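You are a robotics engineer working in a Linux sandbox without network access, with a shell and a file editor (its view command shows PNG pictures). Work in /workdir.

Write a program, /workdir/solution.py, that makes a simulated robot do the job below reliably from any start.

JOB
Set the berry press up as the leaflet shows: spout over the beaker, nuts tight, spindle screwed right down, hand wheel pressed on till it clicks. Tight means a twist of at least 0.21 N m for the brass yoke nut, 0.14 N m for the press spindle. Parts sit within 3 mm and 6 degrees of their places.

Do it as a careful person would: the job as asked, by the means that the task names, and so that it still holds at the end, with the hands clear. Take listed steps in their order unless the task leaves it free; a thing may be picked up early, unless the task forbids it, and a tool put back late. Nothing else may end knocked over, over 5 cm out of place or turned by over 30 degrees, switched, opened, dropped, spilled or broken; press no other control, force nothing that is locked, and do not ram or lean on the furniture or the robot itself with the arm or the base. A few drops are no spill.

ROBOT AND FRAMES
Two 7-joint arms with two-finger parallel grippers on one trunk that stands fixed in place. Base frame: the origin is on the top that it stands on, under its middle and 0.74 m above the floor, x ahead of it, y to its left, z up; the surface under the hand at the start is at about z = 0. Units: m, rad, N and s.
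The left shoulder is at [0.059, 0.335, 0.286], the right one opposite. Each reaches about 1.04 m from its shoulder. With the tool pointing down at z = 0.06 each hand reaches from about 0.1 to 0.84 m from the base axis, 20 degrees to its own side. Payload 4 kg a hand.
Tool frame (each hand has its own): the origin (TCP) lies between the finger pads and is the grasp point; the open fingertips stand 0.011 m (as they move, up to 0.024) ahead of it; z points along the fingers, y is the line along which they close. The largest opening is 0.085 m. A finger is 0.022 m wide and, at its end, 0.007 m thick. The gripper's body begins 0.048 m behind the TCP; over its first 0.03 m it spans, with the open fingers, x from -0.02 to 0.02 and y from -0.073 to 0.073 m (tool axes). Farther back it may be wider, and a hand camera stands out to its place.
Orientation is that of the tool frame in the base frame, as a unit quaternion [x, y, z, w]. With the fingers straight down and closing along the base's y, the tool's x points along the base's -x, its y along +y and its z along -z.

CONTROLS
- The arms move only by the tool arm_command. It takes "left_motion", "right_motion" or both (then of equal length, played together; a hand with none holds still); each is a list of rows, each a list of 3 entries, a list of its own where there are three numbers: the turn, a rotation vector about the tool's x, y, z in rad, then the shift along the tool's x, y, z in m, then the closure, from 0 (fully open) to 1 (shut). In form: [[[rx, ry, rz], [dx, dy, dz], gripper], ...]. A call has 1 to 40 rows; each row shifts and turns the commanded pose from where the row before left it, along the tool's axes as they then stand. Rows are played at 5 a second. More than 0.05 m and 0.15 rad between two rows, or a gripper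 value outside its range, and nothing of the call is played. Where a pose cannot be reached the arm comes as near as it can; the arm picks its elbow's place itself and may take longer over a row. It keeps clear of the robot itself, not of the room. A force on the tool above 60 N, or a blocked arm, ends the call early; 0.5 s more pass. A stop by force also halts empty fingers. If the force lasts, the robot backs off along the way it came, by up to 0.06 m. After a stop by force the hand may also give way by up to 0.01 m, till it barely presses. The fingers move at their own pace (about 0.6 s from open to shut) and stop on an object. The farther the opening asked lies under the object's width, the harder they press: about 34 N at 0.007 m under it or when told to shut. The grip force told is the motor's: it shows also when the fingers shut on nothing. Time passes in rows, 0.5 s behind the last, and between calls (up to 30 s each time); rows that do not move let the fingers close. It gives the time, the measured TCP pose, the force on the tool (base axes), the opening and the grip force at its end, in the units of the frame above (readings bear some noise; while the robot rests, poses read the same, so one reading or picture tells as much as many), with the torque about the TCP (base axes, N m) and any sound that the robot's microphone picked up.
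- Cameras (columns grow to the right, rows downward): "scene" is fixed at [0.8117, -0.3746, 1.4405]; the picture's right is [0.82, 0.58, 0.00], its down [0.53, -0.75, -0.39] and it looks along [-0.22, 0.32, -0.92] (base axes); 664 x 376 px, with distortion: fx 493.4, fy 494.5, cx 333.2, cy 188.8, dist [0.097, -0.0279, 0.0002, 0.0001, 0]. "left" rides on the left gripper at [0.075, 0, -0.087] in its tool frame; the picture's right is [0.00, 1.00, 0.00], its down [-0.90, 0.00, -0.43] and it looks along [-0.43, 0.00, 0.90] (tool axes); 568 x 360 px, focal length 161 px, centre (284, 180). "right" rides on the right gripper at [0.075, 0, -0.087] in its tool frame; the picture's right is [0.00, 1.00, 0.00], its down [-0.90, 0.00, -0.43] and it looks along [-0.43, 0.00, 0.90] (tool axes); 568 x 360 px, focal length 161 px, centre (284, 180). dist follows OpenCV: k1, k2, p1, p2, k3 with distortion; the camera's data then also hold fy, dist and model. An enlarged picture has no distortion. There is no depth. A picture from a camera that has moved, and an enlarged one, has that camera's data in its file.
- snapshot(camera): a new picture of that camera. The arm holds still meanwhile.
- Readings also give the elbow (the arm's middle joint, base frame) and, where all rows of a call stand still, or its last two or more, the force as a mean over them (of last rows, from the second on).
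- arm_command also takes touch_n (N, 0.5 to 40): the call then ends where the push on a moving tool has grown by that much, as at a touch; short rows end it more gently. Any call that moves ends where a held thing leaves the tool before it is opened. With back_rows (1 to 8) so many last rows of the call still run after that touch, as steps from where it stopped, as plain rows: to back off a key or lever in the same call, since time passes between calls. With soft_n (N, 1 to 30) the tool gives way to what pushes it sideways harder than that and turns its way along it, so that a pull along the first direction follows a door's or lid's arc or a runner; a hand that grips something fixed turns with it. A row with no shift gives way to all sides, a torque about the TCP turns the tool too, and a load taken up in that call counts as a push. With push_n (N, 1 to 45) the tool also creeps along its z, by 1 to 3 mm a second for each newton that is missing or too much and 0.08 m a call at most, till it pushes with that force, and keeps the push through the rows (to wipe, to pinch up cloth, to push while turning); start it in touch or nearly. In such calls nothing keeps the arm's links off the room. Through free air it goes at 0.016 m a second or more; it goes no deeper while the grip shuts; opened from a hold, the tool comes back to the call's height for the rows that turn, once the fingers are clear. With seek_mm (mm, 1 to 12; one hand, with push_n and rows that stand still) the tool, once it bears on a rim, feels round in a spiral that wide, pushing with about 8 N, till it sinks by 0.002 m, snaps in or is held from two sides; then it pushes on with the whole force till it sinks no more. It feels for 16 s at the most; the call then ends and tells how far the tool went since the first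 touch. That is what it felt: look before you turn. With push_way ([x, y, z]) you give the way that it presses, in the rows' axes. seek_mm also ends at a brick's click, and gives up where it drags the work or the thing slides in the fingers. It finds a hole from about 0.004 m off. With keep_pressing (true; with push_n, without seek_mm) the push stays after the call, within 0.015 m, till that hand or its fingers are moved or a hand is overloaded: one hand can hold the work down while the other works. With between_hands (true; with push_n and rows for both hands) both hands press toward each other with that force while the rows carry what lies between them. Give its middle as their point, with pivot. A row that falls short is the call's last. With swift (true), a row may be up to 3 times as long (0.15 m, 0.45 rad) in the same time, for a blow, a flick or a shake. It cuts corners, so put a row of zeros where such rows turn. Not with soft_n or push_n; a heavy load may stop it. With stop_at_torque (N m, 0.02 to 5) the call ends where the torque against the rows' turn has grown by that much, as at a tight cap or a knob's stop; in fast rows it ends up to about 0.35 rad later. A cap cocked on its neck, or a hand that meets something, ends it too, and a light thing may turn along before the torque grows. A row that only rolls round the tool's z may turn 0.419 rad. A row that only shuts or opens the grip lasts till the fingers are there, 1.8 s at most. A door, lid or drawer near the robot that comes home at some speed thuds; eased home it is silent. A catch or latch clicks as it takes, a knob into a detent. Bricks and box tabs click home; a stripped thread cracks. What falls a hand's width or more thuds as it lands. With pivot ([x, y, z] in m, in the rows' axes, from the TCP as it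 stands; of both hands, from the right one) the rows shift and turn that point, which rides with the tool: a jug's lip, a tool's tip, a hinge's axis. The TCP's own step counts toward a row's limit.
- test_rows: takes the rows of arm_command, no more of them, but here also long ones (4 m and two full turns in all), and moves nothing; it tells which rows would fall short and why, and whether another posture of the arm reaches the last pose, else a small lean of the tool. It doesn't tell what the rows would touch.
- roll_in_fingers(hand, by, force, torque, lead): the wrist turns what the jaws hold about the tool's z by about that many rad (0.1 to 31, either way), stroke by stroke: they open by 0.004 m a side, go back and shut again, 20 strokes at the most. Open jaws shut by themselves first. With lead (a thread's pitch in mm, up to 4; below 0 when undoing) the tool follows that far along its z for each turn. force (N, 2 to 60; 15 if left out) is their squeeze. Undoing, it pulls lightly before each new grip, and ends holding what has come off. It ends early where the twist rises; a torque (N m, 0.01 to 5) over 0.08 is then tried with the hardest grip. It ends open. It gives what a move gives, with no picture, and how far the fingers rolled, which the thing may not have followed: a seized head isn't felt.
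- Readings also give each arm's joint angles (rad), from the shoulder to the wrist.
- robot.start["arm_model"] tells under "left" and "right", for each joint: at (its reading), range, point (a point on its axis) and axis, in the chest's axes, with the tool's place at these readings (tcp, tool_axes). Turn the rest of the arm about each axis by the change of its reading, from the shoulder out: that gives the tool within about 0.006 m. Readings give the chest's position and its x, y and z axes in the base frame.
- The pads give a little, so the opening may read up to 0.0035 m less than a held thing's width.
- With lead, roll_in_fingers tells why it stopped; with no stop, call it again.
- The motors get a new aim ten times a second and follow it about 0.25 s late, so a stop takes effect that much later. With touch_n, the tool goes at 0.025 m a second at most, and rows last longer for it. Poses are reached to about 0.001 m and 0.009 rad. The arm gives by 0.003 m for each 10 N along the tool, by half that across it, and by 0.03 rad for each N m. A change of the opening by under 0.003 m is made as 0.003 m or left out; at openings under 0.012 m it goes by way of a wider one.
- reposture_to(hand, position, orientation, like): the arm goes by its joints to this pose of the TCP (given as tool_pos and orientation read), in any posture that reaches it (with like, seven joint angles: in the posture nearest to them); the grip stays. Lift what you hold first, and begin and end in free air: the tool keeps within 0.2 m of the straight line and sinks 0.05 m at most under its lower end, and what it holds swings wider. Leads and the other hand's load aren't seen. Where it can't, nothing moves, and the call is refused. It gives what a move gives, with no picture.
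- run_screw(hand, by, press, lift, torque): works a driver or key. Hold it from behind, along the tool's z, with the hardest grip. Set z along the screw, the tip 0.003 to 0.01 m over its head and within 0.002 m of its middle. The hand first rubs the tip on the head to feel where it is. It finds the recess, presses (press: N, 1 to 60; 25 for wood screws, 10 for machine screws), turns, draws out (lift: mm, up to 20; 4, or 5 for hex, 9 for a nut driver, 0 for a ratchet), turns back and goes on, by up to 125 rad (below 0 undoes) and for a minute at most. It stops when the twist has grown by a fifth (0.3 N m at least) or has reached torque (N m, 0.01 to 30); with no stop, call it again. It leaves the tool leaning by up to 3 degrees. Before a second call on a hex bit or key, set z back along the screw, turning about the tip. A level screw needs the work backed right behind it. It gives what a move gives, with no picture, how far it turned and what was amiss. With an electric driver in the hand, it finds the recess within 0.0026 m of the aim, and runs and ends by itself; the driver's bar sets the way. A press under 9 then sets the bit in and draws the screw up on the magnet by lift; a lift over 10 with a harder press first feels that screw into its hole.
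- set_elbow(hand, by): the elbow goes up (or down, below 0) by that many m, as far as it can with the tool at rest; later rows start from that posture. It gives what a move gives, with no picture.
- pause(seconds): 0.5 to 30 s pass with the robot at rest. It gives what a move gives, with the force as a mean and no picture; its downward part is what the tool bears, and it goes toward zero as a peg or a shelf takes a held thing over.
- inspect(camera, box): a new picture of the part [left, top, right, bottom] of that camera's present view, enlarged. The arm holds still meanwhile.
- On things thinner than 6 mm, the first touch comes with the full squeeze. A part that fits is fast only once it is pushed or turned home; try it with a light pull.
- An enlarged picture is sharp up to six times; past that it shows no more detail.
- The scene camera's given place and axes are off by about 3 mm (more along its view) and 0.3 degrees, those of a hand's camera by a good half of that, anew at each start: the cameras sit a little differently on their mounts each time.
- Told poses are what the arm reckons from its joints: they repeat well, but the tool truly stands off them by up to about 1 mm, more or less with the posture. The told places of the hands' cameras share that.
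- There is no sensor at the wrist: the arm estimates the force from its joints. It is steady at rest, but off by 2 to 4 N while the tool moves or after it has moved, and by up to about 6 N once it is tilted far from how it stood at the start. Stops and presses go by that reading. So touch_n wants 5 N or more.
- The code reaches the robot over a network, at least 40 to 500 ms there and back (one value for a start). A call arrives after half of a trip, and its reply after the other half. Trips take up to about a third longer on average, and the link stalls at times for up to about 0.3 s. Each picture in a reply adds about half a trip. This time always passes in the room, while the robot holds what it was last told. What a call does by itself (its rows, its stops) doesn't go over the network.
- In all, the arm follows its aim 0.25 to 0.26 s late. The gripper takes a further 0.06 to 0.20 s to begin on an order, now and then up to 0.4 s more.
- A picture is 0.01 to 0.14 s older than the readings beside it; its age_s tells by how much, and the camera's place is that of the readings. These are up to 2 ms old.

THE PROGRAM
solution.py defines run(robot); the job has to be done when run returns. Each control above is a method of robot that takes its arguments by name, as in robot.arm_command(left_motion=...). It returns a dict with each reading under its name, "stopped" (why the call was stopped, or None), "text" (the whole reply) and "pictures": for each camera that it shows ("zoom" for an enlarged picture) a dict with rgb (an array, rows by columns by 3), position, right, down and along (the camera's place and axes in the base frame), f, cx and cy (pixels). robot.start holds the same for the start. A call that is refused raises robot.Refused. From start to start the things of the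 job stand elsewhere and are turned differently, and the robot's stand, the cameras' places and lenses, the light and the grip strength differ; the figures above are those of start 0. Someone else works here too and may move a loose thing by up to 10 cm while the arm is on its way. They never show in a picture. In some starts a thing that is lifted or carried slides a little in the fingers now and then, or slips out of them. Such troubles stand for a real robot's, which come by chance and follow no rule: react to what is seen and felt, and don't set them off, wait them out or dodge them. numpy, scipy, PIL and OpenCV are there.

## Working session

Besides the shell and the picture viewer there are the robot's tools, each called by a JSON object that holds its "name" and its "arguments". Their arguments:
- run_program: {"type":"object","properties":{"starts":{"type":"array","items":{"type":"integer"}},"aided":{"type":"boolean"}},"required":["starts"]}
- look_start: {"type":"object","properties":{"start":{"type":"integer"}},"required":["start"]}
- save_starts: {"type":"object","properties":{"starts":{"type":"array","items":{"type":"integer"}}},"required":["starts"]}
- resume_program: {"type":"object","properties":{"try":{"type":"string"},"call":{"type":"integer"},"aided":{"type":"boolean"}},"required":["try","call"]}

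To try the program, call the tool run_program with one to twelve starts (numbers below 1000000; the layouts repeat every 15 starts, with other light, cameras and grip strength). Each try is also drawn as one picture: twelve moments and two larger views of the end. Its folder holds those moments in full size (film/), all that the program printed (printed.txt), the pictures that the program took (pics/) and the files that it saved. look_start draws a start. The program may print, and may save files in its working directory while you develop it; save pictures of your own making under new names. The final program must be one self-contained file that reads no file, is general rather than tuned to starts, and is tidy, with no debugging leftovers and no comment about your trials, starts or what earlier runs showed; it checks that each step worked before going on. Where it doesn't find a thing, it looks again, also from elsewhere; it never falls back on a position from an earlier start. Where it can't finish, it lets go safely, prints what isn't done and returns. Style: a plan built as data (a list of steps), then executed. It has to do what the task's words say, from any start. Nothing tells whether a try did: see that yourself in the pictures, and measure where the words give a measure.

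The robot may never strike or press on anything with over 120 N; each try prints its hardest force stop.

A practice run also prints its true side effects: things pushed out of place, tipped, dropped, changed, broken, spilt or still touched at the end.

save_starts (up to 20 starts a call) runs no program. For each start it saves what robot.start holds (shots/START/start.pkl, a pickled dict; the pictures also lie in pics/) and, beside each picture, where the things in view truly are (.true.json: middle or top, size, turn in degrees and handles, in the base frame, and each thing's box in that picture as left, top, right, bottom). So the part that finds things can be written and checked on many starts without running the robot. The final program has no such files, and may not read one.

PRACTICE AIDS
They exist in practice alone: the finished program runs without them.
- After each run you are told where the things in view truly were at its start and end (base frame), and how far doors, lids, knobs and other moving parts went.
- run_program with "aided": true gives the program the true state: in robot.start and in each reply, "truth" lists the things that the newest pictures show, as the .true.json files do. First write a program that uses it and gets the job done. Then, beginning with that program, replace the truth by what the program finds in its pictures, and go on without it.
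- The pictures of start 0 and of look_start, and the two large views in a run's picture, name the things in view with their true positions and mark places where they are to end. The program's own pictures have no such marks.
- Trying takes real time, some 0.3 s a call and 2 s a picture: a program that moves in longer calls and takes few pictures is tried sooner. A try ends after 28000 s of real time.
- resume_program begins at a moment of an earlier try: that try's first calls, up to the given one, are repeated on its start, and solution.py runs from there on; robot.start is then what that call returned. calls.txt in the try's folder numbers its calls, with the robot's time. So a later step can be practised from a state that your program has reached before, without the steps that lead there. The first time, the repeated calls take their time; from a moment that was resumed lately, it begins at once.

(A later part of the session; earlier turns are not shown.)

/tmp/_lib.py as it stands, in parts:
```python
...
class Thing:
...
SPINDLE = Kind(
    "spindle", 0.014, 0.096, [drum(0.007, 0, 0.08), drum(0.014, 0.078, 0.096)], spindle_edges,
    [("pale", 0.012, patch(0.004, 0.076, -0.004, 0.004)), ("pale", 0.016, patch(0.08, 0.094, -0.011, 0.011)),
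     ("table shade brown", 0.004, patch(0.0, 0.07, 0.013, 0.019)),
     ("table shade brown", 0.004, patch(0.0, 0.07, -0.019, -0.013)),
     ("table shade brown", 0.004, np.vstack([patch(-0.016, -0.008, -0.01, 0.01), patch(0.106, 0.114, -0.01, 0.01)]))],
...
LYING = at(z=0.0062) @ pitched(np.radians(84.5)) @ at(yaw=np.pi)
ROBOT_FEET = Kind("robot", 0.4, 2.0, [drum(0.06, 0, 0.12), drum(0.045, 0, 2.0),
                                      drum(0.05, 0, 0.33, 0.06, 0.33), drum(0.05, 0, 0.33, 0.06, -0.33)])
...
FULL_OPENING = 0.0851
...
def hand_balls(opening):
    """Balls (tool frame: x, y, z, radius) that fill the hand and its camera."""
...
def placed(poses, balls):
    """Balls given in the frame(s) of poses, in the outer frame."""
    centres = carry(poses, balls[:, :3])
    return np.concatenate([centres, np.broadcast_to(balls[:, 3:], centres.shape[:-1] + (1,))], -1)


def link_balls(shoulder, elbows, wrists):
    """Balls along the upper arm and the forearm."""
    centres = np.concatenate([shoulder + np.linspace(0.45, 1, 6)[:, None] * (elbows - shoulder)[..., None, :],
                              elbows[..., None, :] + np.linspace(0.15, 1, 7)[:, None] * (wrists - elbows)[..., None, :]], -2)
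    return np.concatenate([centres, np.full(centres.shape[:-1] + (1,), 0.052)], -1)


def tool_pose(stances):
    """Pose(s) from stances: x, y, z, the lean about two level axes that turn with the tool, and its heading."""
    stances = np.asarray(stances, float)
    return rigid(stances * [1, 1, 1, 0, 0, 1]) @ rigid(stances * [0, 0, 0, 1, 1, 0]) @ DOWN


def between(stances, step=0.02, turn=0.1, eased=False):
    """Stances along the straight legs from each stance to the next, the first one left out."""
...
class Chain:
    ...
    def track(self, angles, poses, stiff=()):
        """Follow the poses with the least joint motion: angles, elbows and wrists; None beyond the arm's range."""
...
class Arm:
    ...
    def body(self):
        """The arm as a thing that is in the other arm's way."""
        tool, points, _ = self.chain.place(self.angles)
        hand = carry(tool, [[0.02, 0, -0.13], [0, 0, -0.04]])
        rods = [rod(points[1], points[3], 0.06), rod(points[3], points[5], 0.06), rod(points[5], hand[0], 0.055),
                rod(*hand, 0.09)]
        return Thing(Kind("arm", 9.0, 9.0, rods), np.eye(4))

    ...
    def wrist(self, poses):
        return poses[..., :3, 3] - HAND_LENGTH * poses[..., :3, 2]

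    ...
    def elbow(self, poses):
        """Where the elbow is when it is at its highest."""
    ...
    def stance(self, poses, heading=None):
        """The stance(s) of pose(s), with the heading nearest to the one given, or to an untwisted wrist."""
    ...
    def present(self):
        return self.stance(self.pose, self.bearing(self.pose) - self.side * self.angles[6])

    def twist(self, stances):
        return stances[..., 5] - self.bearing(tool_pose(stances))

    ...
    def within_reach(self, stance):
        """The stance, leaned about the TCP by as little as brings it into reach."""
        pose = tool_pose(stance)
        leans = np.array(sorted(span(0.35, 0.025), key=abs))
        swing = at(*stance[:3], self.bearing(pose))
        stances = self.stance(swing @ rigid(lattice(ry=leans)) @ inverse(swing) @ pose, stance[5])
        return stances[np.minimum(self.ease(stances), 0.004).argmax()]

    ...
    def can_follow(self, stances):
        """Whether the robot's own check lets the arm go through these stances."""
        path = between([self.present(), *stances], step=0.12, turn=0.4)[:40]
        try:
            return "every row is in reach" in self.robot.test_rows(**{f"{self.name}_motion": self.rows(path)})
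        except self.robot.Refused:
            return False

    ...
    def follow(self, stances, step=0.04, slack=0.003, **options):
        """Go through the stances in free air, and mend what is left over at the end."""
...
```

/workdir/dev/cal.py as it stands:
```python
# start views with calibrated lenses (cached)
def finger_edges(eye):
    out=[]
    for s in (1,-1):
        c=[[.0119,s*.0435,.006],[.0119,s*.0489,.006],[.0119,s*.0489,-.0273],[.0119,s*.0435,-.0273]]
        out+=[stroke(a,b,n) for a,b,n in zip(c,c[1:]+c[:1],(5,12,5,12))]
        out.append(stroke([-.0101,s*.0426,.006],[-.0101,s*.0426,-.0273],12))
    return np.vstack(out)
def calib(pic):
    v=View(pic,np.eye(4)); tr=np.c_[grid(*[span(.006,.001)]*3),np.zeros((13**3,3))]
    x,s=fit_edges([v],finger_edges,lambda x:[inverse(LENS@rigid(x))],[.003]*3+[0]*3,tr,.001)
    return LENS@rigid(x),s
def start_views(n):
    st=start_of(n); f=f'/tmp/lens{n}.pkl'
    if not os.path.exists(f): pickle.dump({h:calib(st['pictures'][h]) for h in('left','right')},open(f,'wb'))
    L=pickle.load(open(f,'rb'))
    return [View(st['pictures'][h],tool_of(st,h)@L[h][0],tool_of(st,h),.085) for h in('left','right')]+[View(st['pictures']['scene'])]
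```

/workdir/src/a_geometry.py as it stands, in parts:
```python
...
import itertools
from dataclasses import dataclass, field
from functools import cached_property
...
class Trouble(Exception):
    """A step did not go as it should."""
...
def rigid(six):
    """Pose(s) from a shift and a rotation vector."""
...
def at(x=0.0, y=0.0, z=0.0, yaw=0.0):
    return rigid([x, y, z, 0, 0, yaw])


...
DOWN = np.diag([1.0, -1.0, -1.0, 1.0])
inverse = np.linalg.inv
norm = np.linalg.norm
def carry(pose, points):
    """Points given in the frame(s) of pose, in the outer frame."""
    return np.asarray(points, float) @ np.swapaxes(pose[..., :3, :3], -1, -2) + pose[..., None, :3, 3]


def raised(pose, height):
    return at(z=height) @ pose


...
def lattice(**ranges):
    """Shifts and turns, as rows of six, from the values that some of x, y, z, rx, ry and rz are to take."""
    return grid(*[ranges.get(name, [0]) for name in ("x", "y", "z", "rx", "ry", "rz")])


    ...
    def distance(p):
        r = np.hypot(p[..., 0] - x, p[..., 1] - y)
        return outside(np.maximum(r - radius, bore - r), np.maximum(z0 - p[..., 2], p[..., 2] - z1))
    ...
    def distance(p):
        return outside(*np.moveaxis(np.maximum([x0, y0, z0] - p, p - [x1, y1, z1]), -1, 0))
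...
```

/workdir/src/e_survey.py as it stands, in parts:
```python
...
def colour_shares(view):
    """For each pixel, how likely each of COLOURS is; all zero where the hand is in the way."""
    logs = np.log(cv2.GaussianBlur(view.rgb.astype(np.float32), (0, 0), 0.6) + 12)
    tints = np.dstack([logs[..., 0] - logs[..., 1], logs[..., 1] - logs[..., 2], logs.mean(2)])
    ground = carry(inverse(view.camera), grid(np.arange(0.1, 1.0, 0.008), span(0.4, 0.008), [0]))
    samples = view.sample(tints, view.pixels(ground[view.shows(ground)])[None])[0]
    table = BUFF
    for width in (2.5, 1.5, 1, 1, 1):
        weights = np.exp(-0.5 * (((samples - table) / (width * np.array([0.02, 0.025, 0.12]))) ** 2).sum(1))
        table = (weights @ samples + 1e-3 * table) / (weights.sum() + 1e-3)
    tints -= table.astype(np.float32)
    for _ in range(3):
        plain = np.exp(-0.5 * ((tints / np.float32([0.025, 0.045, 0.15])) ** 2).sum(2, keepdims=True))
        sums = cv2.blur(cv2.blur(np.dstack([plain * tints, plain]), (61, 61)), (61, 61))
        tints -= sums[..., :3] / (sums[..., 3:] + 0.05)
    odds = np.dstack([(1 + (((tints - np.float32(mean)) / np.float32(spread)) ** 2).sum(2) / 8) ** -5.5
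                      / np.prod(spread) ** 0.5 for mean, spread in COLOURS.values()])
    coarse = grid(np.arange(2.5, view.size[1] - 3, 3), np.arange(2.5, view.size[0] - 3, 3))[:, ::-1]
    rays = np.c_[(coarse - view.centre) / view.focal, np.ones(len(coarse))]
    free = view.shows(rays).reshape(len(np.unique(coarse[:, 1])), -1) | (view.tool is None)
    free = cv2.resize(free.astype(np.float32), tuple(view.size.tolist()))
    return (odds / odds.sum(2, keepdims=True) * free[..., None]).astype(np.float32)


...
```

View /tmp/m.png

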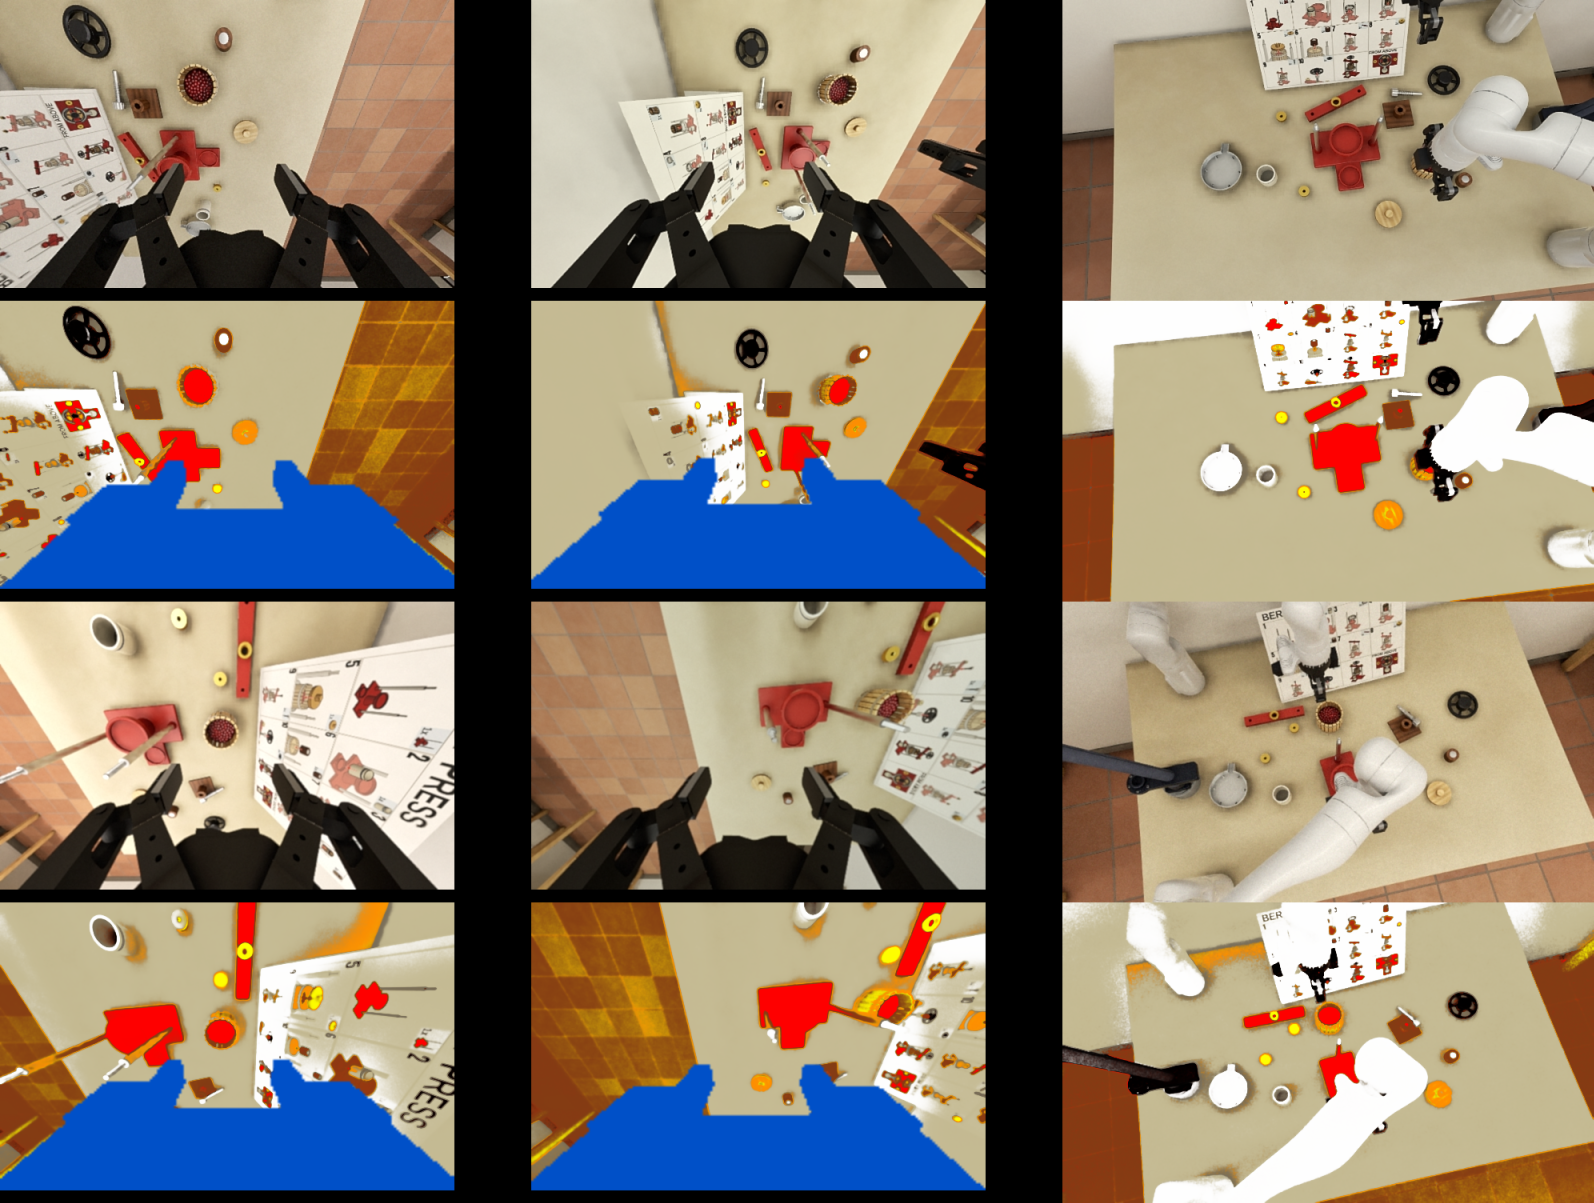

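```bash
cd /workdir; python3 - <<'E'
s=open('src/e_survey.py').read()
i=s.index('    for _ in range(3):\n        plain'); j=s.index('    odds =')
s=s[:i]+'''    reddest = np.percentile(tints[..., 0], 99.7)
    tints[..., :2] *= np.clip(1.05 / reddest, 0.9, 1.35) if reddest > 0.55 else 1.0
    plain = np.exp(-0.5 * (((tints - np.float32([0.005, 0.02, -0.05])) / np.float32([0.025, 0.04, 0.15])) ** 2).sum(2))
    sums = cv2.blur(cv2.blur(np.dstack([plain[..., None] * tints, plain]), (61, 61)), (61, 61))
    tints -= sums[..., :3] / (sums[..., 3:] + 0.15)
'''+s[j:]
open('src/e_survey.py','w').write(s)
E
cat > src/f_room.py <<'E'
# ---------------------------------------------------------------------------------------------
# The room: where a hand may go, and by which route
# ---------------------------------------------------------------------------------------------

HOVER = 0.09
ROOMY, NARROW = 0.025, 0.008


class Room:
    def __init__(self, arms):
        self.arms = arms
        self.things = [Thing(ROBOT_FEET, np.eye(4))]

    def obstacles(self, arm, *left_out):
        return ([thing for thing in self.things if thing is not arm.load and thing not in left_out]
                + [other.body() for other in self.arms if other is not arm])

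    @staticmethod
    def clearance(balls, obstacles):
        """For each set of balls, the least gap to the obstacles; the table may be come closer to."""
        points, radii = balls[..., :3], balls[..., 3]
        gaps = np.minimum(10 * (points[..., 2] - radii - 0.0012), 0.05)
        for thing in obstacles:
            middle = carry(thing.pose, [[0, 0, thing.kind.height / 2]])[0]
            near = ((points - middle) ** 2).sum(-1) < (np.hypot(thing.kind.radius, thing.kind.height / 2) + 0.1) ** 2
            if near.any():
                gaps[near] = np.minimum(gaps[near], thing.distance(points[near]) - radii[near])
        return gaps.min(-1)

    def costs(self, arm, poses, opening, obstacles, backs=(0.0,), lifts=(), least=0.002):
        """How awkward each pose of the tool is, with its way out backwards and upwards; inf where it won't do."""
        stances = arm.stance(poses)
        ease = arm.ease(stances)
        costs = np.full(ease.shape, np.inf)
        fit = (ease > 0) & (poses[..., 2, 2] < -0.4)
        poses = poses[fit]
        if len(poses):
            shifted = np.array([poses @ at(z=-back) for back in backs] + [raised(poses, lift) for lift in lifts])
            gap = self.clearance(placed(shifted, hand_balls(opening)), obstacles).min(0)
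            gap = np.minimum(gap, self.clearance(link_balls(arm.shoulder, arm.elbow(poses), arm.wrist(poses)),
                                                 obstacles) - 0.01)
            costs[fit] = np.where(gap > least, 0.06 * arm.twist(stances[fit]) ** 2 + 0.8 * np.exp(-gap / 0.008)
                                  + 0.3 * np.exp(-ease[fit] / 0.025), np.inf)
        return costs

    def trace(self, arm, angles, stances, balls, obstacles, want):
        """The joint angles at the end of a path, if it keeps a gap of want, or about what its ends have."""
        path = np.vstack([stances[0], between(stances, 0.015, 0.12)])
        poses = tool_pose(path)
        ease = arm.ease(path)
        if ease.min() < min(0.0, ease[0] - 0.003, ease[-1] - 0.003):
            return None
        aside = [norm(path[:, :2] - end[:2], axis=1) + 0.04 * norm(path[:, 3:] - end[3:], axis=1) for end in path[[0, -1]]]

        def keeps(gaps, want):
            needs = [0.8 * min(gap, want) - 0.002 + 0.15 * far for gap, far in zip(gaps[[0, -1]], aside)]
            return (gaps >= np.minimum(want, np.minimum(*needs))).all() and gaps[-1] > -0.002

        if not keeps(self.clearance(placed(poses, balls), obstacles), want):
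            return None
        tracked = arm.chain.track(angles, poses)
        if tracked is None or not keeps(self.clearance(link_balls(arm.shoulder, *tracked[1:]), obstacles), want):
            return None
        return tracked[0][-1]

    def routes(self, arm, angles, start, end, balls, obstacles):
        """Clear routes between two stances, each with the joint angles at its end; short and roomy ones first."""
        ways = [[start, end]]
        for height in (0.16, 0.22, 0.28, 0.34, 0.4, 0.46):
            up, down = (arm.within_reach(np.r_[s[:2], max(s[2], height), s[3:]]) for s in (start, end))
            ways += [[start, up, down, end], [start, up, end], [start, down, end]]
            for x, y in ((0.26, 0.0), (0.4, 0.0), (0.4, 0.18), (0.4, -0.18), (0.55, 0.1 * arm.side), (0.38, 0.36 * arm.side)):
                first, last = (np.r_[x, y, height, s[3:]] for s in (start, end))
                ways += [[start, up, (first + last) / 2, down, end], [start, first, last, down, end],
                         [start, up, first, last, end], [start, (first + last) / 2, end]]
        ways.sort(key=lambda way: norm(np.diff(way, axis=0) * [1, 1, 1, 0.1, 0.1, 0.05], axis=1).sum())
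        for want in (ROOMY, NARROW):
            for way in ways:
                after = self.trace(arm, angles, way, balls, obstacles, want)
                if after is not None:
                    yield way[1:], after

    @staticmethod
    def outline(opening, load=None, held=None):
        balls = hand_balls(opening)
        return np.vstack([balls, placed(held, load.kind.balls)]) if load else balls

    def travel(self, arm, stance):
        """Move an arm, with what it holds, to a stance."""
        opening = arm.opening if arm.load else max(arm.opening, (1 - arm.closure) * FULL_OPENING)
        routes = self.routes(arm, arm.angles, arm.present(), stance, self.outline(opening, arm.load, arm.held),
                             self.obstacles(arm))
        for route, _ in itertools.islice(routes, 12):
            if arm.can_follow(route):
                return arm.follow(route, 0.03 if arm.load else 0.045)
        raise Trouble(f"the {arm.name} arm has no free route")

    def choose_rest(self, arm, frame):
        """A stance in which the arm is out of the way."""
        bearings = arm.side * np.radians(np.arange(-30, 26, 5))
        stances = np.array([[*(arm.shoulder[:2] + 0.33 * np.array([np.cos(b), np.sin(b)])), 0.38, 0, 0, b]
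                            for b in bearings])
        poses = tool_pose(stances)
        balls = np.concatenate([placed(poses, hand_balls(FULL_OPENING)),
                                link_balls(arm.shoulder, arm.elbow(poses), arm.wrist(poses))], 1)
        arm.rest = stances[(10 * self.clearance(balls, self.things) + norm(stances[:, :2] - frame[:2, 3], axis=1)).argmax()]

    def viewpoints(self, arm, spot, distance):
        """Stances from which the camera sees a spot from about that far, the handiest first."""
        turns = lattice(rz=np.radians(np.arange(0, 360, 20)))[:, None] + lattice(ry=np.radians([0, 15, -15, 30, 45]))
        poses = at(*spot) @ rigid(turns * [0, 0, 0, 0, 0, 1]) @ rigid(turns * [0, 0, 0, 0, 1, 0])
        poses = poses.reshape(-1, 4, 4) @ DOWN @ at(x=-0.05, z=0.087 - distance)
        costs = self.costs(arm, poses, FULL_OPENING, self.obstacles(arm), least=ROOMY) + 1 + poses[:, 2, 2]
        return [(costs[i], arm.stance(poses[i])) for i in costs.argsort() if costs[i] < np.inf]


@dataclass(eq=False)
class Way:
    """One way to move a part: the arm, the grip, the part's turn about its axis, and where it is to stand."""
    cost: float
    arm: Arm
    grip: Grip
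    turn: np.ndarray
    goal: np.ndarray

    def grasp(self, thing):
        return thing.pose @ self.turn @ self.grip.pose


class Planner:
    """Chooses arms and grips to take one thing from where it is to somewhere else."""

    def __init__(self, room, thing):
        self.room, self.thing, self.kind = room, thing, thing.kind
        self.turns = rigid(lattice(rz=self.kind.turns))
        self.obstacles = {arm: room.obstacles(arm, thing) for arm in room.arms}

    def costs(self, arm, pose, grips, fitting=False):
        """Costs by grip and by turn, to take the thing from a pose or to put it there."""
        poses = pose @ self.turns @ np.array([grip.pose for grip in grips])[:, None]
        openings = np.array([grip.width + 0.01 if fitting else grip.gap for grip in grips])
        costs = np.empty(poses.shape[:2])
        for opening in set(openings):
            costs[openings == opening] = self.room.costs(arm, poses[openings == opening], opening, self.obstacles[arm],
                                                         (0, 0.015, 0.03, 0.05), (0.02, 0.04))
        return costs + np.array([grip.cost for grip in grips])[:, None] / 2

    def ways(self, start, goal, fitting):
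        grips = [grip for grip in self.kind.grips if grip.seats or not fitting]
        ways = []
        for arm in self.room.arms:
            takes, puts = self.costs(arm, start, grips), self.costs(arm, goal, grips, fitting)
            for grip, take, put in zip(grips, takes, puts):
                ways += [Way(take[i] + put[j], arm, grip, self.turns[i], goal @ self.turns[j])
                         for i in take.argsort()[:3] for j in put.argsort()[:3] if take[i] + put[j] < np.inf]
        return sorted(ways, key=lambda way: way.cost)

    def works(self, way, above):
        """Whether routes exist for the whole of a way."""
        arm, grip, room = way.arm, way.grip, self.room
        grasp = arm.stance(way.grasp(self.thing))
        goal = arm.stance(way.goal @ grip.pose)
        hover = arm.within_reach(arm.stance(tool_pose(grasp) @ at(z=-HOVER), grasp[5]))
        lift, over = (arm.within_reach(s + [0, 0, up, 0, 0, 0]) for s, up in ((grasp, HOVER), (goal, above)))
        loaded = room.outline(grip.width, self.thing, inverse(grip.pose))
        angles = arm.angles
        for start, end, balls, then in ((arm.present(), hover, hand_balls(FULL_OPENING), [grasp, lift]),
                                        (lift, over, loaded, [goal])):
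            _, angles = next(room.routes(arm, angles, start, end, balls, self.obstacles[arm]), (None, None))
            if angles is not None:
                angles = room.trace(arm, angles, [end, *then], np.array([[0, 0, -0.15, 0.0]]), self.obstacles[arm], NARROW)
            if angles is None:
                return False
        return True

    def first_that_works(self, ways, above, barred):
        ways = [way for way in ways if not any(norm(way.grasp(self.thing) - pose) < 0.02 for pose in barred)]
        return next((way for way in ways[:6] + ways[6:60:9] if self.works(way, above)), None)

    def direct(self, seat, above, barred):
        return self.first_that_works(self.ways(self.thing.pose, seat, True), above, barred)

    def aside(self, seat, spots, barred):
        """A way to a free spot of the table from which the thing can be taken to its seat."""
        ground = LYING if self.kind is SPINDLE else np.eye(4)
        middle = at(x=-0.048) if self.kind is SPINDLE else np.eye(4)
        yaws = [0.0] if self.kind.round and self.kind is not SPINDLE else np.radians(np.arange(0, 360, 45))
        grips = [grip for grip in self.kind.grips if grip.seats]
        puts = {arm: self.costs(arm, seat, grips, True).min(1) for arm in self.room.arms}
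        for some in np.array_split(spots, max(len(spots) // 3, 1)):
            ways = []
            for spot, yaw in itertools.product(some, yaws):
                goal = at(*spot, yaw=yaw) @ middle @ ground
                onward = min((self.costs(arm, goal, grips).min(1) + put).min() for arm, put in puts.items())
                if onward < np.inf:
                    ways += [replace(way, cost=way.cost + onward) for way in self.ways(self.thing.pose, goal, False)[:2]]
            way = self.first_that_works(sorted(ways, key=lambda way: way.cost), HOVER, barred)
            if way:
                return way
        return None


E
sed -i 's/from dataclasses import dataclass, field/from dataclasses import dataclass, field, replace/' src/a_geometry.py
python3 dev/sv.py $(seq 0 29) | cut -c1-40
```

```text
 0 lea 58/53  9  fra 78/68  5  yok 63/30
 1 lea 49/47 10  fra 76/67  4  yok 61/28
 2 lea 62/58  2  fra 78/69  5  yok 76/35
 3 lea 58/55  8  fra 80/69  4  yok 72/34
 4 lea 54/49  1  fra 82/72  5  yok 60/27
 5 lea 57/53  8  fra 77/69  5  yok 70/37
 6 lea 58/53  4  fra 77/68  1  yok 80/31
 7 lea 56/53  3  fra 74/71  5  yok 72/34
 8 lea 62/58  2  fra 76/68  7  yok 67/39
 9 lea 56/52  4  fra 80/72  2  yok 85/39
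10 lea 59/54  6  fra 83/73  7  yok 69/31
11 lea 60/55  5  fra 84/72  6  yok 77/43
12 lea 57/52  0  fra 86/73  2  yok 80/39
13 lea 59/54  4  fra 68/66  2  yok 46/27
14 lea 55/51  4  fra 77/67  4  yok 72/34
15 lea 58/51  8  fra 75/66  4  yok 73/33
16 lea 58/53  2  fra 77/67  4  yok 61/27
17 lea 61/57  2  fra 79/70  5  yok 66/33
18 lea 56/52  2  fra 81/71  2  yok 71/33
19 lea 56/53  1  fra 79/69  7  yok 62/30
20 lea 59/55  4  fra 78/71  5  yok 81/36
21 lea 60/54  0  fra 79/69  5  yok 85/30
22 lea 47/46 11  fra 66/66 29!!(115)yok 
23 lea 62/56  2  fra 76/67  7  yok 71/36
24 lea 55/52  2  fra 84/75  2  yok 83/32
25 lea 60/55  2  fra 79/72  2  yok 73/30
26 lea 60/57  6  fra 84/73  6  yok 69/41
27 lea 58/53  4  fra 82/72  2  yok 83/38
28 lea 57/53  2  fra 74/69  2  yok 76/29
29 lea 58/54  5  fra 80/71  4  yok 71/34
7.360687971115112
```

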